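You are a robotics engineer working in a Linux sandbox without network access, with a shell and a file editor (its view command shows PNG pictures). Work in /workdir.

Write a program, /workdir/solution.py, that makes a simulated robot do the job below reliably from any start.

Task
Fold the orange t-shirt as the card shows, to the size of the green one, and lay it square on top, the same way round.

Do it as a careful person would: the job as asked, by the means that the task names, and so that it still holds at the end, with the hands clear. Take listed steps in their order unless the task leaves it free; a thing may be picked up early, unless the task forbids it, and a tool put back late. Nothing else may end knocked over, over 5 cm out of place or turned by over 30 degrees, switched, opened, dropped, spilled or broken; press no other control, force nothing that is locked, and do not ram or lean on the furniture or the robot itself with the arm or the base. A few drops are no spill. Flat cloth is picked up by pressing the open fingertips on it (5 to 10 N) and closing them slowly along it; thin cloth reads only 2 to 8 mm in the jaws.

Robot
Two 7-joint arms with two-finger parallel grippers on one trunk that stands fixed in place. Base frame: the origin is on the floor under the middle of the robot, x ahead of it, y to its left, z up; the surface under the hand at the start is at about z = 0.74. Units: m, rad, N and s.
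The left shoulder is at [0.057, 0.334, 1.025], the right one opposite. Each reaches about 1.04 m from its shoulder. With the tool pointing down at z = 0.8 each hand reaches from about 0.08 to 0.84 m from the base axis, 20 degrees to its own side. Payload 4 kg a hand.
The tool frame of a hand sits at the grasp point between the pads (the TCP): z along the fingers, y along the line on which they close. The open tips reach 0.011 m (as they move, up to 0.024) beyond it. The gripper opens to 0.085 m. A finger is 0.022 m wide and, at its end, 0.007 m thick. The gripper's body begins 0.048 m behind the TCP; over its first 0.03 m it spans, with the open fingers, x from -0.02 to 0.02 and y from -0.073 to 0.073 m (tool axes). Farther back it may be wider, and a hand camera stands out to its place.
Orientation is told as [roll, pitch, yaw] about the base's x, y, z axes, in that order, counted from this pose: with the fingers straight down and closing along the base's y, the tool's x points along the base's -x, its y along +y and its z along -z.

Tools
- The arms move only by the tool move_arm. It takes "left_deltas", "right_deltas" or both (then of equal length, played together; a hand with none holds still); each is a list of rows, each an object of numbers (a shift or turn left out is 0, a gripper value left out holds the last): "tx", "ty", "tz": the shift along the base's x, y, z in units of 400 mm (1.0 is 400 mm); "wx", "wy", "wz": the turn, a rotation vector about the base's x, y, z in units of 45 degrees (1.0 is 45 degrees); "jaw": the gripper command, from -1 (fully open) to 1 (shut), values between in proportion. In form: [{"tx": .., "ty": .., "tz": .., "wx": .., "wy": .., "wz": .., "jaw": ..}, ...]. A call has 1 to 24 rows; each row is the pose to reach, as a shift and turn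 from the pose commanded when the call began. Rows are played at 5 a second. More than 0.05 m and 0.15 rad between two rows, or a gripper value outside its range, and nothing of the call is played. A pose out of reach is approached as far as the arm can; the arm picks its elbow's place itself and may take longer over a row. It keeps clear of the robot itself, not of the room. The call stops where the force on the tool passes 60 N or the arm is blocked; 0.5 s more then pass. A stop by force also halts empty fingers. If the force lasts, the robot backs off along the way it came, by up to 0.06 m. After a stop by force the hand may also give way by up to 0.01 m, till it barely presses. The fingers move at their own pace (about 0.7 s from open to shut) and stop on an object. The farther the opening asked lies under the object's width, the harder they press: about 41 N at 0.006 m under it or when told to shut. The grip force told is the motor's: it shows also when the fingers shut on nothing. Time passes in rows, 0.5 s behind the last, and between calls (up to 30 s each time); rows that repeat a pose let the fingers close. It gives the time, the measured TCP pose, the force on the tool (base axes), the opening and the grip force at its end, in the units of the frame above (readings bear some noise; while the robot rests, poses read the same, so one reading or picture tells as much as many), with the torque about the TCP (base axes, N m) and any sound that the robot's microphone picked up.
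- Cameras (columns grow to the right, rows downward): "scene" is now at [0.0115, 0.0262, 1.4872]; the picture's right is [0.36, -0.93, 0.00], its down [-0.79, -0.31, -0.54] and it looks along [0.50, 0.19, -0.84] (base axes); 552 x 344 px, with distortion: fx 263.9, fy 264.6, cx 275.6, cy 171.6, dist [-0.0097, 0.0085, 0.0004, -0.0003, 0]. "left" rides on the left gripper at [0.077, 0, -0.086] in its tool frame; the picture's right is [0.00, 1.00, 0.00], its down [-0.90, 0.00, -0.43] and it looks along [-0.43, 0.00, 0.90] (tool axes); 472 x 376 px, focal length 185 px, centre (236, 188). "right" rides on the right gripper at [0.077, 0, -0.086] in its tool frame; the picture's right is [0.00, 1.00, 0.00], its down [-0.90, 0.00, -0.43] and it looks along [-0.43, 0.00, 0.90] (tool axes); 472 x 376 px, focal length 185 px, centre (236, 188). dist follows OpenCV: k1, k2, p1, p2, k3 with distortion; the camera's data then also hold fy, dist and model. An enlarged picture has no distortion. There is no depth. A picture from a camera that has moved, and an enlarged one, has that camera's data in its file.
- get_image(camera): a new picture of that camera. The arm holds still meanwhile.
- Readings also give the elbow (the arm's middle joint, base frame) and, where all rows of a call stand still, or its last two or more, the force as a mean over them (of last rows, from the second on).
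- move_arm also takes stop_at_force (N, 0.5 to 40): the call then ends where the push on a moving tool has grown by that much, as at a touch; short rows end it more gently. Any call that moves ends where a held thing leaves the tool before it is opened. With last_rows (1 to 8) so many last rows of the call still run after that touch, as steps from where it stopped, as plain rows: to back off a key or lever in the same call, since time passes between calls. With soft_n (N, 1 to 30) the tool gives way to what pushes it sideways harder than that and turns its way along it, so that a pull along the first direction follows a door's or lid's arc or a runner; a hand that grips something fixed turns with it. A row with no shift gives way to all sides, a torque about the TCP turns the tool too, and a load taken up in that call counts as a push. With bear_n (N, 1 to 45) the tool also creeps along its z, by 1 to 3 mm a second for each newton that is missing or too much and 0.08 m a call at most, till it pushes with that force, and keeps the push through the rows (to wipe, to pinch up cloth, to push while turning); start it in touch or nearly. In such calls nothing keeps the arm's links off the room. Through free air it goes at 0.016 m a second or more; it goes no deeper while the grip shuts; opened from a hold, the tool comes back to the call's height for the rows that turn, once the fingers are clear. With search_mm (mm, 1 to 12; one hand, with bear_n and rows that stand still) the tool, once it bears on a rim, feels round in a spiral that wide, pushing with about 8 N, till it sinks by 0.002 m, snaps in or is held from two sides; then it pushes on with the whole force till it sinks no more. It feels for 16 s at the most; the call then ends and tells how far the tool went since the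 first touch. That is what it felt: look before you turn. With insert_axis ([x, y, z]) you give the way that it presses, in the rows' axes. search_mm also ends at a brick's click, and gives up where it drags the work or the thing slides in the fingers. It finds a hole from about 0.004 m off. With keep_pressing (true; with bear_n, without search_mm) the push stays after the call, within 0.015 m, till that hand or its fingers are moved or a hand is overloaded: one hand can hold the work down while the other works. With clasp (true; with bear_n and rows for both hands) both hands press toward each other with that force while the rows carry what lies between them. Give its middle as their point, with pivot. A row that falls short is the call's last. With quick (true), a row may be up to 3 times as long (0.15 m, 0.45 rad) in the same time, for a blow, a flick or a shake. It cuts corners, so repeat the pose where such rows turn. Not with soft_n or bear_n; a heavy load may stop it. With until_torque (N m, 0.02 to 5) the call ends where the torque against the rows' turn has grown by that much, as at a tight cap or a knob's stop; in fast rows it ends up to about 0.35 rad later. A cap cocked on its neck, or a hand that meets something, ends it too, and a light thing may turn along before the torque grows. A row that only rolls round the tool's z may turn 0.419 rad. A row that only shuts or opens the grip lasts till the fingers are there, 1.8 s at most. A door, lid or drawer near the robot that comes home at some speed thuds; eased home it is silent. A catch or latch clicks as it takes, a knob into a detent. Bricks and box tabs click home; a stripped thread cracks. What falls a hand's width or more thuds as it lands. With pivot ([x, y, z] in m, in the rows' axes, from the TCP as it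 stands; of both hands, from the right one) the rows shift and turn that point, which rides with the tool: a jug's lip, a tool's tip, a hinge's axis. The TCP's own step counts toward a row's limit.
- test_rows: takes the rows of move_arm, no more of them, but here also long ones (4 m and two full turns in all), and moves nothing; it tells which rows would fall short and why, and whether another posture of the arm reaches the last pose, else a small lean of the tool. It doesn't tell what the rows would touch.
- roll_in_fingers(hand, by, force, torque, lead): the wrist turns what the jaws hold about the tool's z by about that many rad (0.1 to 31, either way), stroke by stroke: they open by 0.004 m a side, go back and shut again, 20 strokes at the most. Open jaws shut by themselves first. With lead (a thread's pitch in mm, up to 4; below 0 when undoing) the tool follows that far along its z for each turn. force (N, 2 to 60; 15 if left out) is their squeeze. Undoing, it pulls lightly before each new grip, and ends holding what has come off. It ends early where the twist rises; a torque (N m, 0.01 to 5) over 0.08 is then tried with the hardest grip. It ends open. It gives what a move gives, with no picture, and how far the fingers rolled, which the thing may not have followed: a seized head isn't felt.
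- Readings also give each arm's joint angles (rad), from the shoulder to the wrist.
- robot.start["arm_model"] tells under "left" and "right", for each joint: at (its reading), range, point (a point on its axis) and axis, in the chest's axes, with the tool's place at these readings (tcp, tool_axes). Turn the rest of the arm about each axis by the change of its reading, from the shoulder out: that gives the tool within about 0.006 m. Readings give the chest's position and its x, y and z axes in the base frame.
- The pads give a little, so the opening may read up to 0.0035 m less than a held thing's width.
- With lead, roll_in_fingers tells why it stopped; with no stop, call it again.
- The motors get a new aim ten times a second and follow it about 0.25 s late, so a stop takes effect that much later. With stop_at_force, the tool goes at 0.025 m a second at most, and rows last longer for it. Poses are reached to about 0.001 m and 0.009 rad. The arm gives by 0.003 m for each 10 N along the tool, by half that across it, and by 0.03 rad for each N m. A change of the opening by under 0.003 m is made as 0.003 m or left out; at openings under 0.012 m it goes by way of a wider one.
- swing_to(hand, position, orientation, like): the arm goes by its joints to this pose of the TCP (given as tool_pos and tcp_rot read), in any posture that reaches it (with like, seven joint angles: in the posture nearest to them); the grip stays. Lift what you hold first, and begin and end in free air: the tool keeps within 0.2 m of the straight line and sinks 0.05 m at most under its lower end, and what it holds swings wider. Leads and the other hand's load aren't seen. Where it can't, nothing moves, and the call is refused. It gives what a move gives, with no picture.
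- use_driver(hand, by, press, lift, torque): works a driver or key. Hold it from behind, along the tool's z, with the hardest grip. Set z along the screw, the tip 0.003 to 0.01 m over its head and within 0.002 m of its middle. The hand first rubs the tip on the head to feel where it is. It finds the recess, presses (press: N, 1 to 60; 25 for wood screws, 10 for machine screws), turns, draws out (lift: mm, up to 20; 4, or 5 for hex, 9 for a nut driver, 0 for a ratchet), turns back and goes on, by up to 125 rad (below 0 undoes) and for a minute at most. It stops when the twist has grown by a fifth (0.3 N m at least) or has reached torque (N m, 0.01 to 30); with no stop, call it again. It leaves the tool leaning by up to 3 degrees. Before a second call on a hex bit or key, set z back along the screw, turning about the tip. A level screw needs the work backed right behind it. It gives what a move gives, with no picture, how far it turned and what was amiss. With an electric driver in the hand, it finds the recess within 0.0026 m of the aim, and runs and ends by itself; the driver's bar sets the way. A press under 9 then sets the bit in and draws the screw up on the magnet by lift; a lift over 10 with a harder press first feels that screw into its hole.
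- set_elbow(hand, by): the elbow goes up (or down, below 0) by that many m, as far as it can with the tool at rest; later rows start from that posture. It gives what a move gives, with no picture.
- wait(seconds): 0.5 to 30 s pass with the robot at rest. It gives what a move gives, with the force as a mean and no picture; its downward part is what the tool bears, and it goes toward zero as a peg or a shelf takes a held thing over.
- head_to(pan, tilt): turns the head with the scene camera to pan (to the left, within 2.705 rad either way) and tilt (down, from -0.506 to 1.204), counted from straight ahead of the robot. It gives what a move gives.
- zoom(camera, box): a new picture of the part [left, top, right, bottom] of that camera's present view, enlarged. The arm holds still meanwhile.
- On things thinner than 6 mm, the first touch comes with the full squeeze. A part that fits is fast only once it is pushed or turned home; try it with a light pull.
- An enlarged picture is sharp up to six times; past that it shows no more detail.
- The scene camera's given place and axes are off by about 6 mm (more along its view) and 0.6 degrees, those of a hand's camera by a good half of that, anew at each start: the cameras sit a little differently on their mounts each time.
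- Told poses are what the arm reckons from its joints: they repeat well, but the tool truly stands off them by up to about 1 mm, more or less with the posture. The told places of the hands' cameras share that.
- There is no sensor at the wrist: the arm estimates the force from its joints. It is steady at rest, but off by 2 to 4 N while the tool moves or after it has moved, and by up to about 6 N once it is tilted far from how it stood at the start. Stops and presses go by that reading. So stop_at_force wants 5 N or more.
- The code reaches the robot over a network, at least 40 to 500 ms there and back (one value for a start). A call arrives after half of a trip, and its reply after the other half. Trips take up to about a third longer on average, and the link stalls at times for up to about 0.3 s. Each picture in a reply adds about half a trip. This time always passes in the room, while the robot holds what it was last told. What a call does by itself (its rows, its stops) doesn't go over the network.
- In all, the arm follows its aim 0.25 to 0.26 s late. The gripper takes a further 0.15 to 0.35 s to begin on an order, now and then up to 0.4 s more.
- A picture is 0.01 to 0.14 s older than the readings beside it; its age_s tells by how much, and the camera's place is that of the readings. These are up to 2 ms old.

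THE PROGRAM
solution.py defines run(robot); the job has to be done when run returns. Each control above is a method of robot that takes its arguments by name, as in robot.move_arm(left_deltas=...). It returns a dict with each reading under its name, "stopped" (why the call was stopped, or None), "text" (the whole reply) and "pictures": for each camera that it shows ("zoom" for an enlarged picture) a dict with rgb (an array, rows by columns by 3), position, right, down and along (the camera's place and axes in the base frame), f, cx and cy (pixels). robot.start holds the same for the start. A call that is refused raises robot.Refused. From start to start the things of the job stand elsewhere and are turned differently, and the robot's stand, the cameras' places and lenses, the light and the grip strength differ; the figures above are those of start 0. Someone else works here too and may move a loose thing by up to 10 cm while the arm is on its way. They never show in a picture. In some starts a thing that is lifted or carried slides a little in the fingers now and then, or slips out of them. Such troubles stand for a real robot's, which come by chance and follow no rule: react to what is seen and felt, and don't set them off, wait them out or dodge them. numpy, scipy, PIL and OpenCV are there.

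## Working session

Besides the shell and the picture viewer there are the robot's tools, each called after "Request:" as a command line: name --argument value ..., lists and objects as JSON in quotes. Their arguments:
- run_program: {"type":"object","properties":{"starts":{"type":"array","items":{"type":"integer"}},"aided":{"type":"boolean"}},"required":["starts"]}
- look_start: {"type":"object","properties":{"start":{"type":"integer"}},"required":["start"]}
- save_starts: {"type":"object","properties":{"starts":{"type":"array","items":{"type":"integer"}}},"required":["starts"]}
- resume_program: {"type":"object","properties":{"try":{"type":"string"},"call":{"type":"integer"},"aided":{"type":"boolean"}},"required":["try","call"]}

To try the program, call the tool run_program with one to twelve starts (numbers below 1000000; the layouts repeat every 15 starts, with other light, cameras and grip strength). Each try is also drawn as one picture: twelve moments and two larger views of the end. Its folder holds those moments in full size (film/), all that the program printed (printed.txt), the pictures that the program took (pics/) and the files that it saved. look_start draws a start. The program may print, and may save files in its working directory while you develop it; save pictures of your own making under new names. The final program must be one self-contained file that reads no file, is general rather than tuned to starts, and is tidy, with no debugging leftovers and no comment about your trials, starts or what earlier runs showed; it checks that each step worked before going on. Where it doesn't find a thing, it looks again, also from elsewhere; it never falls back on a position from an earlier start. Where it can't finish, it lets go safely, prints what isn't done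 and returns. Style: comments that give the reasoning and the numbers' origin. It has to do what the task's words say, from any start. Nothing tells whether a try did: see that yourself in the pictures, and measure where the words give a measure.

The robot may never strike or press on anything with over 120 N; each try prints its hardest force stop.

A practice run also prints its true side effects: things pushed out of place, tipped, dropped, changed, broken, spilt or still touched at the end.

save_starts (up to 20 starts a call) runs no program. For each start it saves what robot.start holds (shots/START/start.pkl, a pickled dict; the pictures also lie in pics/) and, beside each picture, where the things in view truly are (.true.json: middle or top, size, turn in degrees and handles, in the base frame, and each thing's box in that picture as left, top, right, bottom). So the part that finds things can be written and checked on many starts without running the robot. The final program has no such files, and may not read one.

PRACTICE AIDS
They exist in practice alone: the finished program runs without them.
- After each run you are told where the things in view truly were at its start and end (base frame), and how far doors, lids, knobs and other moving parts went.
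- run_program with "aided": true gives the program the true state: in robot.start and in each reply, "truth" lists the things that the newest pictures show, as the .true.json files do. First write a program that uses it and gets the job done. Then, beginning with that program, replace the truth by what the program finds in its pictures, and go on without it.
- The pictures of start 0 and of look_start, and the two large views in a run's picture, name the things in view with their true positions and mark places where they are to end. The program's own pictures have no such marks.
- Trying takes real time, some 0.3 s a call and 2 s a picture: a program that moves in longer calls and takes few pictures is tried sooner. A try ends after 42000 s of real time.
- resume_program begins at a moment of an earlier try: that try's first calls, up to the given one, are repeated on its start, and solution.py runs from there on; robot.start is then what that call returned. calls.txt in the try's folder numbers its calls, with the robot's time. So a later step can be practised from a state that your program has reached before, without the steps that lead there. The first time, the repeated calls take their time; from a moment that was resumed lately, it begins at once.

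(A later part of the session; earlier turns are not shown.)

```bash
cd /workdir; sed -n 420,967p dev/main.py
```

```text
    def raised_by_lean(self, opening=0.0):
        """Lifted by as much as the lean dips a fingertip's corner (22 mm wide, 7 mm thick)."""
        forward, sideways = np.radians(np.abs(self.tilts()))
        dip = 0.011 * np.sin(forward) * np.cos(sideways) + (opening / 2 + 0.007) * np.sin(sideways)
        return self.moved(up(dip))


def facing(hand, tip, deg, lean=0.0, apart=0.0, opening=None):
    """A hand whose jaws close along the heading deg, leaning that way and away from the other hand."""
    side = HANDS[hand]
    return Pose(tip, wrap(deg) + 90 * side, lean * unit(deg) + apart * side * unit(deg + 90), opening)


def stretch(hand, pose):
    wrist = pose.tip - pose.rotation().apply(up(WRIST))
    return np.linalg.norm(wrist - SHOULDER * [1, HANDS[hand], 1])


def in_reach(hand, pose, way=None, nearest=NEAREST, farthest=FARTHEST):
    """The pose with the least added lean along way that brings the wrist within the arm's reach."""
    if way is None:
        way = unit(heading(pose.tip - SHOULDER * [1, HANDS[hand], 1]))
    best, least = pose, np.inf
    for lean in sorted(range(-49, 50), key=abs):
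        leaning = replace(pose, lean=pose.lean + lean * way)
        distance = stretch(hand, leaning)
        miss = max(nearest - distance, distance - farthest, 0)
        if miss == 0:
            return leaning
        if miss < least:
            best, least = leaning, miss
    return best


class Arms:
    def __init__(self, robot):
        self.robot = robot
        self.reading = robot.start
        self.pose = {hand: self.measured(hand, 0.0) for hand in HANDS}
        self.give = dict.fromkeys(HANDS, 0.0)   # how far a pressing hand's aim lies beyond it

    def rotation(self, hand):
        return Rotation.from_euler("xyz", self.reading[f"{hand}_tcp_rot"]) * FINGERS_DOWN

    def measured(self, hand, yaw_near):
        rotation = self.rotation(hand)
        yaw, sideways, forward = (rotation * FINGERS_DOWN.inv()).as_euler("ZXY", degrees=True)
        return Pose(self.reading[f"{hand}_tool_pos"] + rotation.apply(up(TIP)), yaw_near + wrap(yaw - yaw_near),
                    forward * unit(yaw) - sideways * unit(yaw + 90))

    def holds(self, hand):
        return HELD < self.reading[f"{hand}_grip_width"] < 0.02

    def rows(self, hand, poses):
        rotation = self.rotation(hand)
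        origin = self.reading[f"{hand}_tool_pos"] + rotation.apply(up(self.give[hand]))
        rows = []
        for pose in poses:
            shift = (pose.tcp() - origin) / 0.4
            turn = (pose.rotation() * rotation.inv()).as_rotvec(degrees=True) / 45
            row = dict(zip(("tx", "ty", "tz", "wx", "wy", "wz"), map(float, (*shift, *turn))))
            if pose.opening is not None:
                row["jaw"] = float(1 - 2 * pose.opening / FULL_OPENING)
            rows.append(row)
        return rows

    def filled(self, ways, step):
        """The hands' ways, of equally many poses, with rows put in wherever a step is too long."""
        paths = {hand: [] for hand in ways}
        last = self.pose
        for poses in zip(*ways.values()):
            goals = dict(zip(ways, poses))
            count = 1
            for hand, goal in goals.items():
                turn = np.hypot(goal.yaw - last[hand].yaw, np.linalg.norm(goal.lean - last[hand].lean))
                distance = np.linalg.norm(goal.tcp() - last[hand].tcp())
                count = max(count, int(np.ceil(distance / step)), int(np.ceil(turn / 7.5)))
            for hand, goal in goals.items():
                paths[hand] += [last[hand].toward(goal, (i + 1) / count) for i in range(count)]
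            last = goals
        return paths

    def move(self, ways, step=0.045, press=0):
        """Take the hands together through their poses, pressing down with that force.

        0.045 m and 7.5 degrees a row are a tenth under what a row may do.
        """
        paths = self.filled(ways, step)
        shortfalls = 0
        while count := len(next(iter(paths.values()))):
            done = int(np.ceil(count / np.ceil(count / 24)))    # calls of even length, 24 rows at most
            options = {f"{hand}_deltas": self.rows(hand, path[:done]) for hand, path in paths.items()}
            self.reading = self.robot.move_arm(**options, **({"bear_n": press} if press else {}))
            short = re.search(r"out of reach.*?row (\d+)", self.reading["text"])
            stopped = self.reading["stopped"]
            done = min(done, int(short[1])) if short else done
            for hand, path in paths.items():
                goal = path[done - 1]
                self.pose[hand] = self.measured(hand, goal.yaw) if press or short or stopped else goal
                self.give[hand] = 0.0003 * press    # the arm gives by 3 mm for 10 N
            shortfalls += bool(short)
            if stopped or shortfalls > 4:
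                raise Trouble(f"a move ended early: {stopped or 'out of reach'}")
            # A row that falls short ends its call, but the rows after it may well be in reach.
            paths = self.filled({hand: path[done:] for hand, path in paths.items()}, step)

    def swing(self, hand, pose, wrist):
        """Go to the pose by the joints, elbow up and with the last joint near wrist (rad)."""
        angles = (pose.rotation() * FINGERS_DOWN.inv()).as_euler("xyz")
        self.reading = self.robot.swing_to(hand=hand, position=pose.tcp().tolist(),
                                           orientation=angles.tolist(), like=ELBOW_UP + [wrist])
        self.pose[hand] = self.measured(hand, pose.yaw)
        self.give[hand] = 0.0

    def lift(self, by, opening=None):
        self.move({hand: [in_reach(hand, pose.moved(up(by), opening=opening), nearest=0.27, farthest=0.70)]
                   for hand, pose in self.pose.items()})

    def pinch(self, poses, shift):
        """Press the open fingers on the cloth and close them slowly while the hands shift."""
        ways = {}
        for hand, pose in poses.items():
            closing = [pose.moved(shift * t, opening=pose.opening * (1 - t)) for t in np.linspace(0, 1, 7)]
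            ways[hand] = [pose] + closing + [closing[-1]] * 2   # time to bear down, and to shut
        self.move(ways, press=PINCH_FORCE)
        self.check_grip(poses, "the pinch took no cloth")

    def check_grip(self, hands, complaint):
        for hand in hands:
            if not self.holds(hand):
                raise Trouble(f"{complaint} ({hand} hand)")

    def release(self, hands, way, wipe=0.03, rise=0.012):
        """Open, and leave low over the held edge, so that the trailing finger strokes it down."""
        ways = {}
        for hand in hands:
            pose = replace(self.pose[hand], opening=PINCH_OPENING)
            ways[hand] = [pose.moved(up(0.004))] * 3 + [
                in_reach(hand, pose.moved(way * out + up(z))) for out, z in ((wipe, rise), (wipe + 0.005, 0.045))]
        self.move(ways, step=0.015)


# ------------------------------------------------------------------- the job

class Job:
    def __init__(self, robot):
        self.robot = robot
        self.eyes = Eyes(robot)
        self.arms = Arms(robot)
        self.rim = None         # the orange shirt's outline as last seen
        self.collar = None      # and the heading of its collar
        self.length = self.half_width = None    # of the open shirt
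        self.table_edge = None
        self.pile = self.pile_top = None
        self.pile_in_scene = None

    def steps(self):
        return [("measuring the shirts", self.survey),
                ("folding the near side in", lambda: self.fold_side(far=False)),
                ("folding the far side in", lambda: self.fold_side(far=True)),
                ("folding the hem up to the collar", self.fold_hem),
                ("turning the shirt over onto the pile", self.turn_over),
                ("laying it square and neat", self.check_pile)]

    def retry(self, attempt):
        """Repeat attempt until it says that nothing is left to do."""
        trouble = Trouble("it doesn't come right")
        for _ in range(TRIES + 1):
            try:
                if attempt():
                    return
            except Trouble as new:
                trouble = new
                print(f"trying again: {new}")
                self.let_go()
        raise trouble

    def let_go(self):
        self.arms.move({hand: [replace(pose, opening=PINCH_OPENING)] * 2 for hand, pose in self.arms.pose.items()})
        self.arms.lift(0.03)

    def parked(self, hand, y):
        """High up to both sides of y, the hands hide none of the table from the scene camera."""
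        return facing(hand, np.array([0.49, y + 0.26 * HANDS[hand], TABLE + 0.29]), 0, apart=18)

    def park(self, y):
        if min(pose.tip[2] for pose in self.arms.pose.values()) < TABLE + 0.15:
            self.arms.lift(0.06)
        self.arms.move({hand: [in_reach(hand, self.parked(hand, y))] for hand in HANDS})

    def look(self, z, near=None):
        near = self.rim.middle if near is None else near
        self.park(near[1])
        self.rim = self.eyes.find("orange", z, 0.9, near)[0]
        return self.rim

    def come_down(self, poses):
        """Lower the hands to the cloth, after a last look that it hasn't been moved meanwhile."""
        self.arms.move({hand: [in_reach(hand, pose.moved(up(0.07)), nearest=0.25, farthest=0.718)]
                        for hand, pose in poses.items()})
        for hand, pose in poses.items():
            rim = self.eyes.view(hand).outline("orange", pose.tip, 0.15, self.rim.middle[2])
            if rim is None or rim.share_on(self.rim, 0.012) < STILL:
                raise Trouble("the shirt isn't where it was seen")
        self.arms.move({hand: [pose.moved(up(0.02)), pose] for hand, pose in poses.items()})

    # ---- measuring

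    def survey(self):
        def attempt():
            middle = next(self.eyes.search("orange", FLAT), np.array([0.5, 0.1, FLAT]))
            shots = []
            for half_turns, wrist in ((1, -2.0), (0, 1.2)):
                for hand, side in HANDS.items():
                    pose = self.parked(hand, middle[1])
                    self.arms.swing(hand, replace(pose, yaw=pose.yaw + 180 * side * half_turns,
                                                  lean=pose.lean / (1 + half_turns)), wrist)
                shots += [(hand, self.eyes.view(hand).picture) for hand in HANDS]
            rim, view = self.eyes.find("orange", FLAT, 0.9, middle)
            mounts, agreement = calibrate([("scene", view.picture)] + shots, rim.middle)
            if agreement < 0.7:
                raise Trouble("the cameras disagree on where the shirt lies")
            self.eyes.mounts = mounts
            self.eyes.look_round(0.0)
            self.rim = self.eyes.find("orange", FLAT, 0.9, rim.middle)[0]
            frame, self.length = shirt_frame(self.rim, collar_heading(self.rim))
            u, v = frame.uv(self.rim.points)
            self.half_width = np.median(np.abs(v[(u > 0.02) & (u < 0.4 * self.length)]))
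            self.collar = frame.deg
            self.table_edge = table_edge(self.eyes.wide, 0.08)
            self.measure_pile()
            return True

        self.retry(attempt)

    def view_from_above(self, middle):
        """The right hand's view straight down from 0.3 m; its camera looks 25 degrees off the fingers."""
        tip = np.array([middle[0], middle[1] - 0.12, TABLE + 0.24])
        self.arms.move({"right": [in_reach("right", facing("right", tip, 0, apart=25, opening=FULL_OPENING))]})
        return self.eyes.view("right")

    def measure_pile(self):
        rim = self.eyes.find("green", TABLE + 0.04, 0.5)[0]
        above = self.view_from_above(rim.middle)
        rim, scene = self.eyes.find("green", TABLE + 0.04, 0.5, rim.middle)
        self.pile_top = top_height(scene, above, rim.middle)
        # The rounded sides show about 6 mm under the top.
        rims = [view.outline("green", rim.middle, 0.2, self.pile_top - 0.006) for view in (above, scene)]
        if None in rims or rims[0].share_on(rims[1], 0.012) < 0.7:
            raise Trouble("the cameras disagree on where the pile stands")
        self.pile = measure_packet(rims[0], folded_collar_heading(rims[0]))
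        self.pile_in_scene = rims[1]

    def follow_pile(self):
        """Look whether the pile still stands there; if it doesn't, take over its new place."""
        old = self.pile_in_scene
        rim = self.eyes.zoom(old.middle, 0.5).outline("green", old.middle, 0.2, old.middle[2])
        if rim is not None and rim.share_on(old, 0.004) > 0.5:
            return False
        rim = self.eyes.find("green", old.middle[2], 0.5, old.middle)[0]
        before = measure_packet(old, self.pile.frame.deg).frame
        now = measure_packet(rim, folded_collar_heading(rim))
        if abs(now.length - self.pile.length) > 0.02 or abs(now.width - self.pile.width) > 0.02:
            raise Trouble("the pile is partly hidden")
        self.pile.frame = Frame(now.frame.at(*before.uv(self.pile.frame.origin)),
                                wrap(self.pile.frame.deg + now.frame.deg - before.deg))
        self.pile_in_scene = rim
        return True

    # ---- sliding

    def slide(self, frame, goal, spots, yaws):
        """Press a closed hand on each spot (u, v) and draw the shirt from frame to goal."""
        turn = wrap(goal.deg - frame.deg)
        centre = np.mean(list(spots.values()), axis=0)
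        distance = max(np.linalg.norm(frame.at(*spot) - goal.at(*spot)) for spot in spots.values())
        ways = {hand: [] for hand in spots}
        # One call, of 0.02 m a row where that is enough: the press is then never let off.
        for t in (0, 0, 0, *eased(min(21, int(distance / 0.02) + 3))):
            now = Frame(frame.at(*centre) * (1 - t) + goal.at(*centre) * t, frame.deg + turn * t)
            for hand, spot in spots.items():
                tip = now.at(*(spot - centre), TABLE + 0.006)
                ways[hand].append(in_reach(hand, Pose(tip, yaws[hand] + turn * t, np.zeros(3), 0.0)))
        self.come_down({hand: way[0] for hand, way in ways.items()})
        self.arms.move(ways, press=DRAG_FORCE)
        self.collar = goal.deg
        return goal.at(self.length / 2, 0)

    # ---- step 2: sides and sleeves in

    def fold_side(self, far):
        def attempt():
            nonlocal near
            rim = self.look(FLAT, near)
            frame = shirt_frame(rim, self.collar, self.half_width)[0]
            near, self.collar = rim.middle, frame.deg
            away = np.sign(frame.v[0])
            sign = away if far else -away
            hem_hand, sleeve_hand = ("right", "left") if frame.u[1] > 0 else ("left", "right")
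            u, v = frame.uv(rim.points)
            v = sign * v
            upper = u > self.length / 2
            sleeve = v[upper].max()
            spots = {hem_hand: (0.02, edge(v, np.abs(u - 0.025) < 0.015, 1) + OFF_EDGE),
                     sleeve_hand: (u[upper & (v > sleeve - 0.003)].mean() + 0.002, sleeve - IN_SLEEVE)}
            # What reaches less than a pinch's opening past the fold line is folded in already.
            spots = {hand: spot for hand, spot in spots.items() if spot[1] > self.pile.width / 2 + PINCH_OPENING}
            if not spots:
                return True
            goal = self.place_for_side(frame, far, sleeve_hand, sleeve)
            if goal:
                held = -0.07 * away
                near = self.slide(frame, goal, {hem_hand: (0.07, held), sleeve_hand: (self.length - 0.09, held)},
                                  {hand: wrap(frame.deg + 90 * away) + 90 * side for hand, side in HANDS.items()})
            else:
                self.carry_side(frame, sign, spots, hem_hand)
            return False

        near = self.rim.middle
        self.retry(attempt)

    def place_for_side(self, frame, far, sleeve_hand, sleeve):
        """Where the shirt has to be slid before that side can be pinched, or None if it can now."""
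        deg = 90 * np.sign(frame.u[1])
        middle = frame.at(self.length / 2, 0)
        if far:
            # As far out as the sleeve is reached; nearer in, the fold would end too close to the arm.
            sleeve_y = middle[1] + 0.11 * np.sign(deg)
            x = 0.46
            while x > 0.40 and stretch(sleeve_hand, facing(
                    sleeve_hand, np.array([x + sleeve - 0.02, sleeve_y, TABLE]), 0, apart=10)) > 0.70:
                x -= 0.005
            fits = abs(middle[0] - x) < 0.02
        else:
            x = max(0.27, self.table_edge + 0.03) + sleeve
            fits = x - 0.025 < middle[0] < x + 0.08
        if fits and abs(wrap(frame.deg - deg)) < 10:
            return None
        return Frame(np.array([x, middle[1], 0.0]) - unit(deg) * self.length / 2, deg)

    def carry_side(self, frame, sign, spots, hem_hand):
        """Pinch the side at the spots (u, distance from the middle) and swing it over the fold line."""
        inward = -sign * frame.v
        across = heading(frame.v * np.sign(frame.v[0]))
        poses = {}
        for hand, (u, v) in spots.items():
            tip = frame.at(u, sign * (v - PINCH_OPENING / 2), FLAT)
            pose = facing(hand, tip, across, opening=PINCH_OPENING)
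            poses[hand] = in_reach(hand, pose, frame.u, nearest=0.252).raised_by_lean()
        self.come_down(poses)
        # The hands shift as they close, so that the inner finger stands still and makes no wrinkle.
        self.arms.pinch(poses, inward * (PINCH_OPENING / 2 - 0.002))
        hinge = self.pile.width / 2 + SIDE_BEND
        ways = {hand: [] for hand in poses}
        for hand, pose in poses.items():
            u, v = spots[hand]
            radius = v - PINCH_OPENING + 0.002 - hinge
            farther, drop = (TAPER, 0.014) if hand == hem_hand else (0.0, 0.010)
            for t in eased(14):
                # An arc a fifth flatter than a half circle keeps the flap slack: it can't drag the shirt.
                tip = frame.at(u, sign * (hinge + radius * np.cos(np.pi * t) - farther * t),
                               pose.tip[2] + drop * t + 0.8 * radius * np.sin(np.pi * t))
                ways[hand].append(in_reach(hand, Pose(tip, pose.yaw, pose.lean + inward * SIDE_LEAN * t),
                                           unit(across), 0.252 + 0.03 * t, 0.72 - 0.03 * t))
        self.arms.move(ways)
        self.arms.release(poses, inward)

    # ---- step 3: hem up to the collar

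    def fold_hem(self):
        def attempt():
            nonlocal near
            rim = self.look(STRIP, near)
            strip = measure_packet(rim, self.collar)
            near, self.collar = rim.middle, strip.frame.deg
            if strip.length < self.pile.length + 0.04:
                return True
            if strip.length < self.length - 0.04 or abs(strip.width - self.pile.width) > 0.03:
                raise Trouble("the shirt doesn't lie as a straight strip")
            # Lengthwise, collar toward the robot: both hands then work side by side, and turning
            # it over leaves the collar pointing away, as on the pile. The hem is kept in reach
            # (0.735), the collar on the table, and the right hand clear of the pile.
            self.follow_pile()
            goal = Frame([np.clip(self.table_edge + 0.035 + self.length, 0.70, 0.735),
                          max(0.08, self.pile_in_scene.middle[1] + 0.31)], 180)
            turn = wrap(goal.deg - strip.frame.deg)
            off = strip.frame.origin - goal.origin
            if abs(turn) > 8 or not -0.03 < off[0] < 0.012 or abs(off[1]) > 0.04:
                near = self.turn_strip(strip.frame, goal)
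            else:
                self.carry_hem(strip)
            return False

        near = self.rim.middle
        self.hem_side = np.sign(unit(self.collar)[1])
        self.retry(attempt)

    def turn_strip(self, frame, goal):
        hem_hand, collar_hand = ("right", "left") if self.hem_side > 0 else ("left", "right")
        turn = wrap(goal.deg - frame.deg)
        # The hands turn with the cloth, so they start turned back, to end within the wrists' range.
        yaws = {hem_hand: 45 * HANDS[hem_hand] - turn, collar_hand: 180 * HANDS[collar_hand] - turn}
        yaws[hem_hand] = yaws[hem_hand] + 0 * turn
        near = self.slide(frame, goal, {hem_hand: (0.05, 0), collar_hand: (self.length - 0.045, 0)}, yaws)
        # One hand now stands behind the other: they go up and apart before they turn.
        self.arms.lift(0.10)
        self.arms.move({hand: [in_reach(hand, pose.moved(np.array([0, 0.16 * HANDS[hand], 0.04])))]
                        for hand, pose in self.arms.pose.items()})
        return near

    def carry_hem(self, strip):
        frame = strip.frame
        ahead = frame.deg - 180
        aside = {hand: -side * HEM_GRIP * self.pile.width / 2 for hand, side in HANDS.items()}
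        poses = {}
        for hand, v in aside.items():
            tip = frame.at(PINCH_OPENING / 2 - OFF_EDGE + 0.001, v, TABLE + 0.004)
            pose = facing(hand, tip, ahead, apart=APART, opening=PINCH_OPENING)
            poses[hand] = in_reach(hand, pose, frame.v, farthest=0.718).raised_by_lean()
        self.come_down(poses)
        self.arms.pinch(poses, frame.u * (PINCH_OPENING / 2 - 0.002))
        hinge = self.length - self.pile.length - HEM_BEND / 2
        radius = hinge - (PINCH_OPENING - OFF_EDGE - 0.001)
        ways = {hand: [] for hand in poses}
        for hand, pose in poses.items():
            for t in eased(22):
                tip = frame.at(hinge - radius * np.cos(np.pi * t), aside[hand],
                               pose.tip[2] + HEM_DROP * t + HEM_ARC * np.sin(np.pi * t))
                ways[hand].append(in_reach(hand, Pose(tip, pose.yaw, pose.lean + frame.u * HEM_LEAN * t),
                                           frame.u, 0.265, 0.72))
        self.carry(ways, poses, "the hem slipped out")
        self.arms.release(poses, frame.u)

    def carry(self, ways, poses, complaint):
        """Move with both hands holding; if one loses the cloth, the other takes it back as it came."""
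        try:
            self.arms.move(ways)
            self.arms.check_grip(ways, complaint)
        except Trouble:
            here = self.arms.pose["left"].tip
            got = np.argmin([np.linalg.norm(pose.tip - here) for pose in ways["left"]])
            self.arms.move({hand: way[got::-1] + [poses[hand].moved(up(0.008), opening=None)]
                            for hand, way in ways.items()})
            raise

    # ---- step 4: turn over, on the pile

    def turn_over(self):
        def attempt():
            packet = measure_packet(self.look(PACKET), self.collar)
            if abs(packet.length - self.pile.length) > 0.04 or abs(packet.width - self.pile.width) > 0.04:
                raise Trouble("the folded shirt hasn't the size of the pile")
            self.follow_pile()
            self.lay_on_pile(*self.hang(packet))
            return True

        self.retry(attempt)

    def pair(self, middle, deg, lean):
        """Both hands on the fold of a hanging shirt."""
        aside = unit(deg + 90) * FOLD_GRIP * self.pile.width / 2
        return {hand: in_reach(hand, facing(hand, middle + side * aside, deg, lean, APART), unit(deg), farthest=0.715)
                for hand, side in HANDS.items()}

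    @staticmethod
    def ways_of(pairs):
        return {hand: [pair[hand] for pair in pairs] for hand in HANDS}

    def hang(self, packet):
        """Pinch the fold and lift it until the shirt hangs, its front now facing away."""
        frame = packet.frame
        ahead = wrap(frame.deg - 180)
        lean = np.radians(FOLD_LEAN)
        middle = frame.at(FOLD_INSIDE + FOLD_OPENING / 2 * np.cos(lean), 0, TABLE + 0.001)
        poses = {hand: replace(pose, opening=FOLD_OPENING).raised_by_lean(FOLD_OPENING)
                 for hand, pose in self.pair(middle, ahead, FOLD_LEAN).items()}
        self.come_down(poses)
        self.arms.pinch(poses, frame.u * (FOLD_OPENING / 2 * np.cos(lean) - 0.004))
        start = np.mean([pose.tip for pose in self.arms.pose.values()], axis=0)
        height = self.pile_top - TABLE + self.pile.length + 0.035
        pairs = []
        for t in eased(18):
            middle = start + frame.u * 0.12 * (1 - np.cos(t * np.pi / 2)) + up(height * np.sin(t * np.pi / 2))
            pairs.append(self.pair(middle, ahead, FOLD_LEAN * (1 - t)))
        self.carry(self.ways_of(pairs), poses, "the fold slipped out")
        return middle, ahead

    def lay_on_pile(self, middle, deg):
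        """Let the collar touch down at the pile's far edge, then draw the fold back over the pile."""
        lean = 0
        for _ in range(TRIES):
            pile = self.pile.frame
            above = pile.at(self.pile.length + LAY_BEYOND, 0, self.pile_top + self.pile.length + 0.033)
            rows = int(np.linalg.norm(above - middle) / 0.024) + 2
            self.arms.move(self.ways_of([self.pair(middle + (above - middle) * t, deg + (pile.deg - deg) * t,
                                                   lean + (-25 - lean) * t) for t in eased(rows)]))
            self.arms.check_grip(HANDS, "the fold slipped out")
            middle, deg, lean = above, pile.deg, -25
            if not self.follow_pile():
                break
        start = above - up(0.04)
        end = pile.at(LAY_INSIDE, 0, self.pile_top + LAY_HEIGHT)
        run, fall = (start - end) @ pile.u, start[2] - end[2]
        pairs = [self.pair(above + (start - above) * t, deg, lean) for t in eased(4)]
        for t in eased(18):
            bow = LAY_BOW * t * (1 - t)
            pairs.append(self.pair(end + pile.u * run * (1 - t - bow) + up(fall * (1 - t + bow)), deg,
                                   lean * (1 - t) + LAY_LEAN * t))
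        self.arms.move(self.ways_of(pairs))
        self.arms.release(HANDS, -pile.u, LAY_WIPE, LAY_RISE)

    def check_pile(self):
        pile = self.pile
        middle = pile.frame.at(pile.length / 2, 0)
        self.arms.lift(0.09)
        self.arms.move({"left": [self.parked("left", 0.0)]})
        rim = self.view_from_above(middle).outline("orange", middle, 0.22, self.pile_top + 0.014)
        if rim is None:
            raise Trouble("the shirt isn't on the pile")
        shirt = measure_packet(rim, pile.frame.deg)
        corners = [(along, side) for along in (0, 1) for side in (-0.5, 0.5)]
        off = max(np.abs(np.array(pile.frame.uv(shirt.frame.at(along * shirt.length, side * shirt.width)))
                         - [along * pile.length, side * pile.width]).max() for along, side in corners)
        size = max(abs(shirt.length - pile.length), abs(shirt.width - pile.width))
        report = (f"size within {size * 1000:.0f} mm and edges within {off * 1000:.0f} mm of the pile's, "
                  f"{shirt.stick_out * 1000:.0f} mm sticks out")
        if max(size, off) > EDGE_LIMIT or shirt.stick_out > STICK_OUT_LIMIT:
            raise Trouble(report)
        print(f"folded and on the pile: {report}")


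STILL = 0.0


def run(robot):
    job = Job(robot)
    steps = job.steps()
    for done, (name, step) in enumerate(steps):
        try:
            step()
        except (Trouble, robot.Refused) as trouble:
            print(f"not done: {', '.join(name for name, _ in steps[done:])} ({trouble})")
            try:
                job.let_go()
                job.arms.lift(0.08)
            except (Trouble, robot.Refused) as trouble:
                print(f"the hands couldn't be lifted clear ({trouble})")
            return
```

```bash
cd /workdir; cat dev/lib1.py; cat dev/steps2.py
```

```text
import numpy as np, cv2, time, re
from scipy.spatial.transform import Rotation as Rot
R0=Rot.from_matrix(np.diag([-1.,1,-1]))
HANDS=('left','right'); SIDE={'left':1,'right':-1}
TIP=0.024; WRIST=0.3335; TABLE=0.74
LOG=open('log.txt','w')
def log(*a): print(*a,file=LOG,flush=True)
def up(z): return np.array([0,0,z])
def unit(deg): return np.array([np.cos(np.radians(deg)),np.sin(np.radians(deg)),0])
def ang(v): return np.degrees(np.arctan2(v[1],v[0]))
def ease(t): return t*t*(3-2*t)
class P:
    def __init__(s,tip,yaw,lean=(0,0),w=None):
        s.tip=np.array(tip,float); s.yaw=float(yaw); s.lean=np.array(lean,float)[:2]; s.w=w
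    def rot(s):
        roll,pitch=s.split()
        return Rot.from_euler('ZXY',[s.yaw,-pitch,roll],degrees=True)*R0
    def split(s): return s.lean@unit(s.yaw)[:2],s.lean@unit(s.yaw+90)[:2]
    def tcp(s): return s.tip-s.rot().apply([0,0,TIP])
    def but(s,d=(0,0,0),**k):
        a=dict(tip=s.tip+d,yaw=s.yaw,lean=s.lean,w=s.w); a.update(k); return P(**a)
    def mix(s,o,t): return P(s.tip+(o.tip-s.tip)*t,s.yaw+(o.yaw-s.yaw)*t,s.lean+(o.lean-s.lean)*t,o.w)
def stretch(h,p): return np.linalg.norm(p.tip-p.rot().apply([0,0,WRIST])-[0.06,0.333*SIDE[h],1.025])
def fit(h,p,along=None,lo=0.262,hi=0.705):
    if along is None:
        along=p.tip-[0.06,0.333*SIDE[h],0]; along=along[:2]/np.linalg.norm(along[:2])
    best=None
    for a in np.arange(0,50,1.):
        for sg in (1,-1):
            q=p.but(lean=p.lean+sg*a*np.array(along[:2])); d=stretch(h,q); e=max(lo-d,d-hi,0)
            if e==0: return q
            if best is None or e<best[0]: best=(e,q)
    return best[1]
def jaw(w): return float(np.clip(1-2*w/0.085,-1,1))
class Bot:
    def __init__(s,robot,yaws=None):
        s.t0=time.time(); s.r=robot; s.last=robot.start; s.n=0; s.cur={}; s.give={h:0 for h in HANDS}; s.truth={}
        for h in HANDS: s.sync(h,yaws[h] if yaws else 0)
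        s.note(robot.start)
    def note(s,r):
        for t in r.get('truth',[]): s.truth[t['name']]=t
    def pos(s,h): return np.array(s.last[h+'_tool_pos'])
    def rot(s,h): return Rot.from_euler('xyz',s.last[h+'_tcp_rot'])*R0
    def sync(s,h,near=None):
        if near is None: near=s.cur[h].yaw
        R=s.rot(h); yaw,p,r=(R*R0.inv()).as_euler('ZXY',degrees=True)
        s.cur[h]=P(s.pos(h)+R.apply([0,0,TIP]),near+(yaw-near+180)%360-180,r*unit(yaw)-p*unit(yaw+90))
    def call(s,name,**kw):
        r=getattr(s.r,name)(**kw); s.n+=1
        if 'left_tool_pos' in r: s.last=r
        s.note(r)
        ex=[x for x in r['text'].split('\n') if not x.startswith(('left_','right_','time','chest','head','left joints','right joints'))]
        if ex and name=='move_arm': log('   !!',s.n,ex)
        return r
    def show(s,tag):
        l=s.last
        log('[%d] %-10s t=%.1f wall=%.0f'%(s.n,tag,l['time'],time.time()-s.t0))
        for h in HANDS:
            tip=s.pos(h)+s.rot(h).apply([0,0,TIP])
            log('     ',h[0],np.round(tip,3).tolist(),'err',np.round((tip-s.cur[h].tip)*1e3).tolist(),'F',l[h+'_ft_force'],'w',l[h+'_grip_width'],l[h+'_finger_force'],'q',np.round(l[h+'_joint angles'],1).tolist())
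        T=s.truth['orange t-shirt']; log('      T',T.get('own_corners'),'neck',T.get('neck'),'top',T['top_z'],'c',T['centre'])
    def rows(s,h,poses):
        r0=s.rot(h); p0=s.pos(h)+r0.apply([0,0,s.give[h]]); out=[]
        for p in poses:
            d=(p.tcp()-p0)/0.4; v=(p.rot()*r0.inv()).as_rotvec()/(np.pi/4)
            row=dict(zip(('tx','ty','tz','wx','wy','wz'),map(float,[*d,*v])))
            if p.w is not None: row['jaw']=jaw(p.w)
            out.append(row)
        return out
    def play(s,paths,depth=0,**kw):
        n=len(next(iter(paths.values())))
        k=-(-n//24); size=-(-n//k)
        for i in range(0,n,size):
            r=s.call('move_arm',**{h+'_deltas':s.rows(h,p[i:i+size]) for h,p in paths.items()},**kw)
            bad=r['stopped'] or 'out of reach' in r['text']
            for h,p in paths.items():
                s.cur[h]=p[i:i+size][-1]; s.give[h]=kw.get('bear_n',0)*0.0003
                if bad or 'bear_n' in kw: s.sync(h)
            if r['stopped']: return False
            if bad:
                if depth>2: return False
                j=int(re.search(r'row (\d+)',r['text']).group(1))+i
                rest={h:p[min(j+1,n-1):] for h,p in paths.items()}
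                return s.play(join(s.line({h:p[0] for h,p in rest.items()}),{h:p[1:] for h,p in rest.items()}),depth=depth+1,**kw)
        return True
    def line(s,ways,step=0.04,turn=7.5,cur=None):
        ways={h:(w if isinstance(w,list) else [w]) for h,w in ways.items()}
        cur=dict(cur or s.cur); paths={h:[] for h in ways}
        for k in range(len(next(iter(ways.values())))):
            n=1
            for h in ways:
                a,b=cur[h],ways[h][k]
                n=max(n,int(np.ceil(np.linalg.norm(a.tcp()-b.tcp())/step)),int(np.ceil(np.hypot(a.yaw-b.yaw,np.linalg.norm(a.lean-b.lean))/turn)))
            for h in ways:
                paths[h]+=[cur[h].mix(ways[h][k],i/n) for i in range(1,n+1)]; cur[h]=ways[h][k]
        return paths
    def go(s,ways,step=0.04,**kw): return s.play(s.line(ways,step),**kw)
    def swing(s,h,p,like=(-0.2,0.6,-0.7,1.6,0.4,1.2,1.2)):
        s.call('swing_to',hand=h,position=p.tcp().tolist(),orientation=(p.rot()*R0.inv()).as_euler('xyz').tolist(),like=list(like)); s.sync(h,p.yaw); s.give[h]=0
    def pic(s,cam): return s.call('get_image',camera=cam)['pictures'][cam]
    def zoom_at(s,Pt,size,cam='scene'):
        if cam=='scene':
            if getattr(s,'head',None)!=s.last['head pan, tilt']:
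                s.scene=s.pic('scene'); s.head=s.last['head pan, tilt']
            p=s.scene
        else: p=s.pic(cam)
        d=np.array(Pt)-p['position']; z=d@p['along']; u=p['cx']+p['f']*(d@p['right'])/z; v=p['cy']+p['f']*(d@p['down'])/z
        H,W=p['rgb'].shape[:2]; a=p['f']*size/z/2; b=a*H/W
        u=np.clip(u,a,W-a); v=np.clip(v,b,H-b)
        return s.call('zoom',camera=cam,box=[int(u-a),int(v-b),int(u+a),int(v+b)])['pictures']['zoom']
class Frame:
    """u from hem to neck; v toward V"""
    def __init__(s,hem,U,V): s.hem=np.array(hem,float); s.U=U; s.V=V
    def __call__(s,u,v,z=0):
        p=s.hem+u*s.U+v*s.V; p[2]=TABLE+z; return p
def join(a,b): return {h:a[h]+b[h] for h in a}
DRY=0.0
def corner_z(p,w=0):
    r,q=np.radians(np.abs(p.split())); return 0.011*np.sin(r)*np.cos(q)+(w/2+0.007)*np.sin(q)
def pinch(b,G,shift,w,force=7,n=6):
    paths={h:[g.but(w=w)]*2+[g.but(shift*i/n,w=w*(1-i/n)) for i in range(1,n+1)] for h,g in G.items()}
    for h in G: paths[h]+=[paths[h][-1]]*2
    return b.play(paths,**({} if DRY else dict(bear_n=force)))
def frame0(b):
    T=b.truth['orange t-shirt']; oc=np.array(T['own_corners']); hem=(oc[0]+oc[1])/2; U=np.array(T['neck'])-hem; U[2]=0; U/=np.linalg.norm(U)
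    V=np.array([U[1],-U[0],0]); return Frame(hem,U,V*np.sign(V[0]))
def reframe(b,S,which=None):
    T=b.truth['orange t-shirt']; oc=np.array(T['own_corners']); nk=np.array(T['neck'])
    if which is None:
        c=np.array(T['corners']); c=c[np.argsort(c@S.U)[:2]]; U=unit(ang(nk-c.mean(0)))
    else:
        c=oc[int(np.argmax(oc[:2]@S.V))]; hand=np.sign(np.cross(S.U,S.V)[2])
        U=unit(ang(nk-c)+hand*np.degrees(np.arctan2(0.1665,0.435)))
    V=np.cross([0,0,1],U)*np.sign(np.cross(S.U,S.V)[2])
    return Frame(nk-0.435*U,U,V)
def ends(S):
    return ('right','left') if S.U[1]>0 else ('left','right')   # hem hand, sleeve hand
def snap(b,c,size):
    if not DRY: b.pic('left'); b.pic('right'); b.zoom_at(c,size)
    log('      C',b.truth['orange t-shirt'].get('corners'))
def look(b,S,tag):
    hh,sh=ends(S); yaw=ang(S.V)
    b.go({h:[fit(h,b.cur[h].but(up(0.05)),lo=0.27,hi=0.69),fit(h,P(S(u,0,0.24),yaw+90*SIDE[h],[0,20*SIDE[h]]))] for h,u in ((hh,0.02),(sh,0.43))}); b.show(tag)
    snap(b,S(0.22,0),0.75)
def release(b,d,wo,lift,a=0.03,z1=0.012):
    E=dict(b.cur); f=lambda h,p:fit(h,p,lo=0.262,hi=0.70)
    b.go({h:[E[h].but(up(lift),w=wo)]*3+[f(h,E[h].but(d*a+up(z1),w=wo)),f(h,E[h].but(d*(a+0.005)+up(0.045),w=wo))] for h in HANDS},step=0.015); b.show('open')
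def side(b,S,sg,k):
    hh,sh=ends(S); w=k['w']; inward=-sg*S.V; yaw=ang(S.V); am=k['am']
    spot={hh:(k['uh'],0.1665-k['eh']),sh:(k['us'],0.2525-k['es'])}
    G={}
    for h,(u,v) in spot.items():
        g=fit(h,P(S(u,sg*(v-w/2),0.003+DRY),yaw+90*SIDE[h],w=w),along=S.U,lo=0.252); G[h]=g.but(up(corner_z(g)))
    b.go({h:[g.but(up(0.06)),g.but(up(0.015)),g] for h,g in G.items()}); b.show('down')
    pinch(b,G,inward*(w/2-0.002),w); b.show('pinch')
    N=k['N']; paths={}
    for h,(u,v) in spot.items():
        r=v-w+0.002-am; paths[h]=[]; ex=k['exh'] if h==hh else k['exs']; ze=k['zh'] if h==hh else k['zs']
        for i in range(1,N+1):
            t=0.5*ease(i/N)+0.5*i/N; th=np.pi*t
            tip=S(u,sg*(am+r*np.cos(th)-ex*t),G[h].tip[2]-TABLE+ze*t+r*k['arc']*np.sin(th))
            paths[h].append(fit(h,P(tip,G[h].yaw,G[h].lean+inward[:2]*k['lean']*t),along=S.V,lo=0.252+0.03*t,hi=0.72-0.03*t))
    b.play(paths); b.show('over')
    release(b,inward,k['wo'],0.005)
def slide(b,S,spots,S2,yaws,force=5,step=0.02):
    G={h:P(S(u,v,0.006+DRY),yaws[h],w=0.0) for h,(u,v) in spots.items()}
    turn=(ang(S2.U)-ang(S.U)+180)%360-180
    mu,mv=np.mean(list(spots.values()),0); c0,c1=S(mu,mv),S2(mu,mv)
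    n=min(21,int(np.ceil(max(np.linalg.norm(S(*x)-S2(*x)) for x in spots.values())*1.1/step))+2)
    paths={}
    for h,g in G.items():
        paths[h]=[]
        for i in range(n+1):
            t=0.5*ease(i/n)+0.5*i/n
            paths[h].append(fit(h,P(c0+(c1-c0)*t+Rot.from_euler('z',turn*t,degrees=True).apply(g.tip-c0),g.yaw+turn*t,w=None)))
    b.go({h:[p[0].but(up(0.06),w=0.0),p[0].but(up(0.015)),p[0]] for h,p in paths.items()}); b.show('on')
    b.play({h:[p[0]]*2+p for h,p in paths.items()},**({} if DRY else dict(bear_n=force)))
    b.show('slid')
def hem(b,S,k):
    w=k['hw']; yaw=ang(S.U)-180; L=np.cross([0,0,1],-S.U)
    G={}
    for h in HANDS:
        g=fit(h,P(S(k['he']+w/2,0,0.004+DRY)+L*SIDE[h]*k['hv'],yaw+90*SIDE[h],L*SIDE[h]*k['apart'],w=w),along=L,hi=0.718); G[h]=g.but(up(corner_z(g)))
    b.go({h:[fit(h,g.but(up(0.07)),hi=0.718),g.but(up(0.02)),g] for h,g in G.items()}); b.show('down')
    pinch(b,G,S.U*(w/2-0.002),w); b.show('pinch')
    u0=k['he']+w-0.002; um=k['hto']/2; r=um-u0; N=22; paths={}
    for h in HANDS:
        paths[h]=[]
        for i in range(1,N+1):
            t=0.5*ease(i/N)+0.5*i/N; th=np.pi*t
            tip=S(um-r*np.cos(th),0,G[h].tip[2]-TABLE+k['hz']*t+k['harc']*np.sin(th))+L*SIDE[h]*k['hv']
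            paths[h].append(fit(h,P(tip,G[h].yaw,G[h].lean+S.U[:2]*k['hlean']*t),along=S.U,lo=0.265,hi=0.72))
    b.play(paths); b.show('over')
    if not DRY: b.pic('left'); b.pic('right')
    release(b,S.U,0.03,0.004)
def flip(b,S,k,ua):
    w=k['fw']; yaw=ang(S.U)-180; L=np.cross([0,0,1],-S.U); G={}; ph=np.radians(k['flean'])
    for h in HANDS:
        g=P(S(ua-k['fe']+w/2*np.cos(ph),0,DRY+(0.001 if k['flean']>5 else 0.006))+L*SIDE[h]*k['fv'],yaw+90*SIDE[h],L*SIDE[h]*k['apart']-S.U*k['flean'],w=w); G[h]=g.but(up(corner_z(g,w)))
    b.go({h:[fit(h,g.but(up(0.07)),hi=0.715),g.but(up(0.03)),g] for h,g in G.items()}); b.show('down')
    if not DRY: b.pic('left')
    pinch(b,G,S.U*(k['fslide']-w/2*np.cos(ph))-up(max(0,w/2*np.sin(ph)-0.004)),w,n=7); b.show('pinch')
    if not DRY: b.pic('left'); b.pic('right')
    def pair(c,yaw,back):
        F=unit(yaw); Lf=unit(yaw+90)
        return {h:fit(h,P(c+Lf*SIDE[h]*k['fv'],yaw+90*SIDE[h],Lf*SIDE[h]*k['apart']-F*back),along=F,lo=0.262,hi=0.715) for h in HANDS}
    def track(fn,N):
        ps=[fn(0.5*ease(i/N)+0.5*i/N) for i in range(1,N+1)]; return {h:[p[h] for p in ps] for h in HANDS}
    c0=(b.cur['left'].tip+b.cur['right'].tip)/2; Lh=0.215
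    b.play(track(lambda t:pair(c0+S.U*Lh*0.55*(1-np.cos(t*np.pi/2))+up((Lh+0.085)*np.sin(t*np.pi/2)),yaw,-k['flean']*(1-t)),18)); b.show('hang')
    c1=(b.cur['left'].tip+b.cur['right'].tip)/2
    if not DRY: b.zoom_at(c1-up(0.12),0.5); b.pic('right')
    g=b.truth['folded green t-shirt']; py=g['yaw']+90; F=unit(py); top=g['foot_top_z'][1]+DRY; C=np.array([*g['centre'][:2],top])
    c2=C+F*(0.1145+k['over'])+up(Lh+0.035)
    b.play(track(lambda t:pair(c1+(c2-c1)*t,yaw+(py-yaw)*t,k['back']*t),22)); b.show('carried')
    if not DRY: b.zoom_at(C+up(0.1),0.6); b.pic('left'); b.pic('right')
    c2b=c2-up(0.04); c3=C-F*(0.1145-k['fin'])+up(k['fz'])
    def lay(t):
        s=1-t; d=(c2b-c3)@F; H=c2b[2]-c3[2]
        return pair(c3+F*d*(s-k['bow']*s*t)+up(H*(s+k['bow']*s*t)),py,k['back']*s+k['back1']*t)
    b.play(join(track(lambda t:pair(c2+(c2b-c2)*t,py,k['back']),4),track(lay,18))); b.show('laid')
    if not DRY: b.pic('left'); b.pic('right')
    release(b,-F,0.035,0.003,k['wipe'],k['wipez'])
    b.go({'left':[fit('left',b.cur['left'].but(up(0.08))),P([0.45,0.25,1.0],90)],'right':[fit('right',b.cur['right'].but(up(0.08))),fit('right',P(C+[0,-0.16,0.19],py-90,[0,-20]))]}); b.show('end')
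    log('      C',b.truth['orange t-shirt'].get('corners'),'G',b.truth['folded green t-shirt'])
    if not DRY: b.pic('right'); b.zoom_at(C,0.42)
K=dict(w=0.03,am=0.104,uh=0.02,us=0.338,eh=-0.003,es=0.002,N=14,exh=0.008,exs=0.0,zh=0.014,zs=0.010,arc=0.8,lean=30,wo=0.03,
  hw=0.03,he=-0.003,hv=0.065,apart=20,hto=0.44,hz=0.02,harc=0.15,hlean=15,
  fw=0.04,fe=0.003,fv=0.068,flean=10,fslide=0.036,over=0.02,back=25,back1=0,fin=0.018,fz=0.022,bow=0.3,wipe=0.02,wipez=0.012)
def pipeline(b,k,upto):
    S=frame0(b); mid=S(0.225,0); x0=mid[0]
    b.call('head_to',pan=0.0,tilt=1.05)
    b.swing('left',P([0.5,mid[1]+0.25,1.02],90,[0,15])); b.swing('right',P([0.48,mid[1]-0.25,1.02],-90,[0,-15])); b.show('home')
    snap(b,mid,0.85); S=frame0(b)
    side(b,S,-1,k); look(b,S,'look1')
    if not DRY: S=reframe(b,S,1)
    hh,sh=ends(S); mid=S(0.225,0); U2=np.array([0,np.sign(S.U[1]),0.])
    for xc in np.arange(0.46,0.39,-0.005):
        S2=Frame(np.array([xc,mid[1],0])-0.225*U2,U2,unit(0))
        if stretch(sh,P(S2(0.338,0.237),0,[0,10*SIDE[sh]]))<0.70: break
    slide(b,S,{hh:(0.07,-0.07),sh:(0.36,-0.07)},S2,{h:ang(S.V)+90*SIDE[h] for h in HANDS})
    b.go({h:b.cur[h].but(up(0.05)) for h in HANDS})
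    S=S2 if DRY else reframe(b,S2,1)
    side(b,S,1,k); look(b,S,'look2')
    if upto==2: return
    if not DRY: S=reframe(b,S)
    turn=np.sign(S.U[1]); S2=Frame([0.735 if x0>0.56 else 0.705,0.10 if mid[1]>0.18 else 0.08,0],unit(180),unit(90*turn))
    slide(b,S,{hh:(0.05,0),sh:(0.405,0)},S2,{h:ang(S.V)+90*SIDE[h]-(45*turn if SIDE[h]*turn<0 else 0) for h in HANDS},step=0.025)
    b.go({h:fit(h,b.cur[h].but(up(0.10))) for h in HANDS})
    b.go({h:[fit(h,b.cur[h].but([0,0.16*SIDE[h],0.04])),fit(h,P(S2(0.17,0,0.24)+[0,0.17*SIDE[h],0],90*SIDE[h],[0,20*SIDE[h]]))] for h in HANDS}); b.show('look3')
    snap(b,S2(0.22,0),0.8)
    S=S2 if DRY else reframe(b,S2)
    hem(b,S,k)
    b.go({h:fit(h,P(S(0.28,0,0.2)+[0,0.16*SIDE[h],0],90*SIDE[h],[0,20*SIDE[h]])) for h in HANDS}); b.show('look4')
    snap(b,S(0.33,0),0.5)
    if upto==3: return
    ua=k['hto']/2+0.008
    if not DRY:
        c=np.array(b.truth['orange t-shirt']['corners']); c=c[np.argsort(c@S.U)[:2]]; m=c.mean(0)
        ua=(m-S.hem)@S.U-0.002; S=Frame(S.hem+S.V*((m-S.hem)@S.V),S.U,S.V); log('apex',ua,(c-S.hem)@S.U)
    flip(b,S,k,ua)
def run(robot):
    global DRY
    key=str((robot.start['pictures']['scene']['f'],robot.start['left_tool_pos'][0]))
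    v=VARS[key]; k=dict(K,**v); DRY=k.get('dry',0); log(v)
    b=Bot(robot)
    if 'folded green t-shirt' not in b.truth: b.call('head_to',pan=0,tilt=1.0); b.pic('scene')
    try: pipeline(b,k,k.get('upto',9))
    except robot.Refused as e: log('REFUSED',e); print('refused')
```

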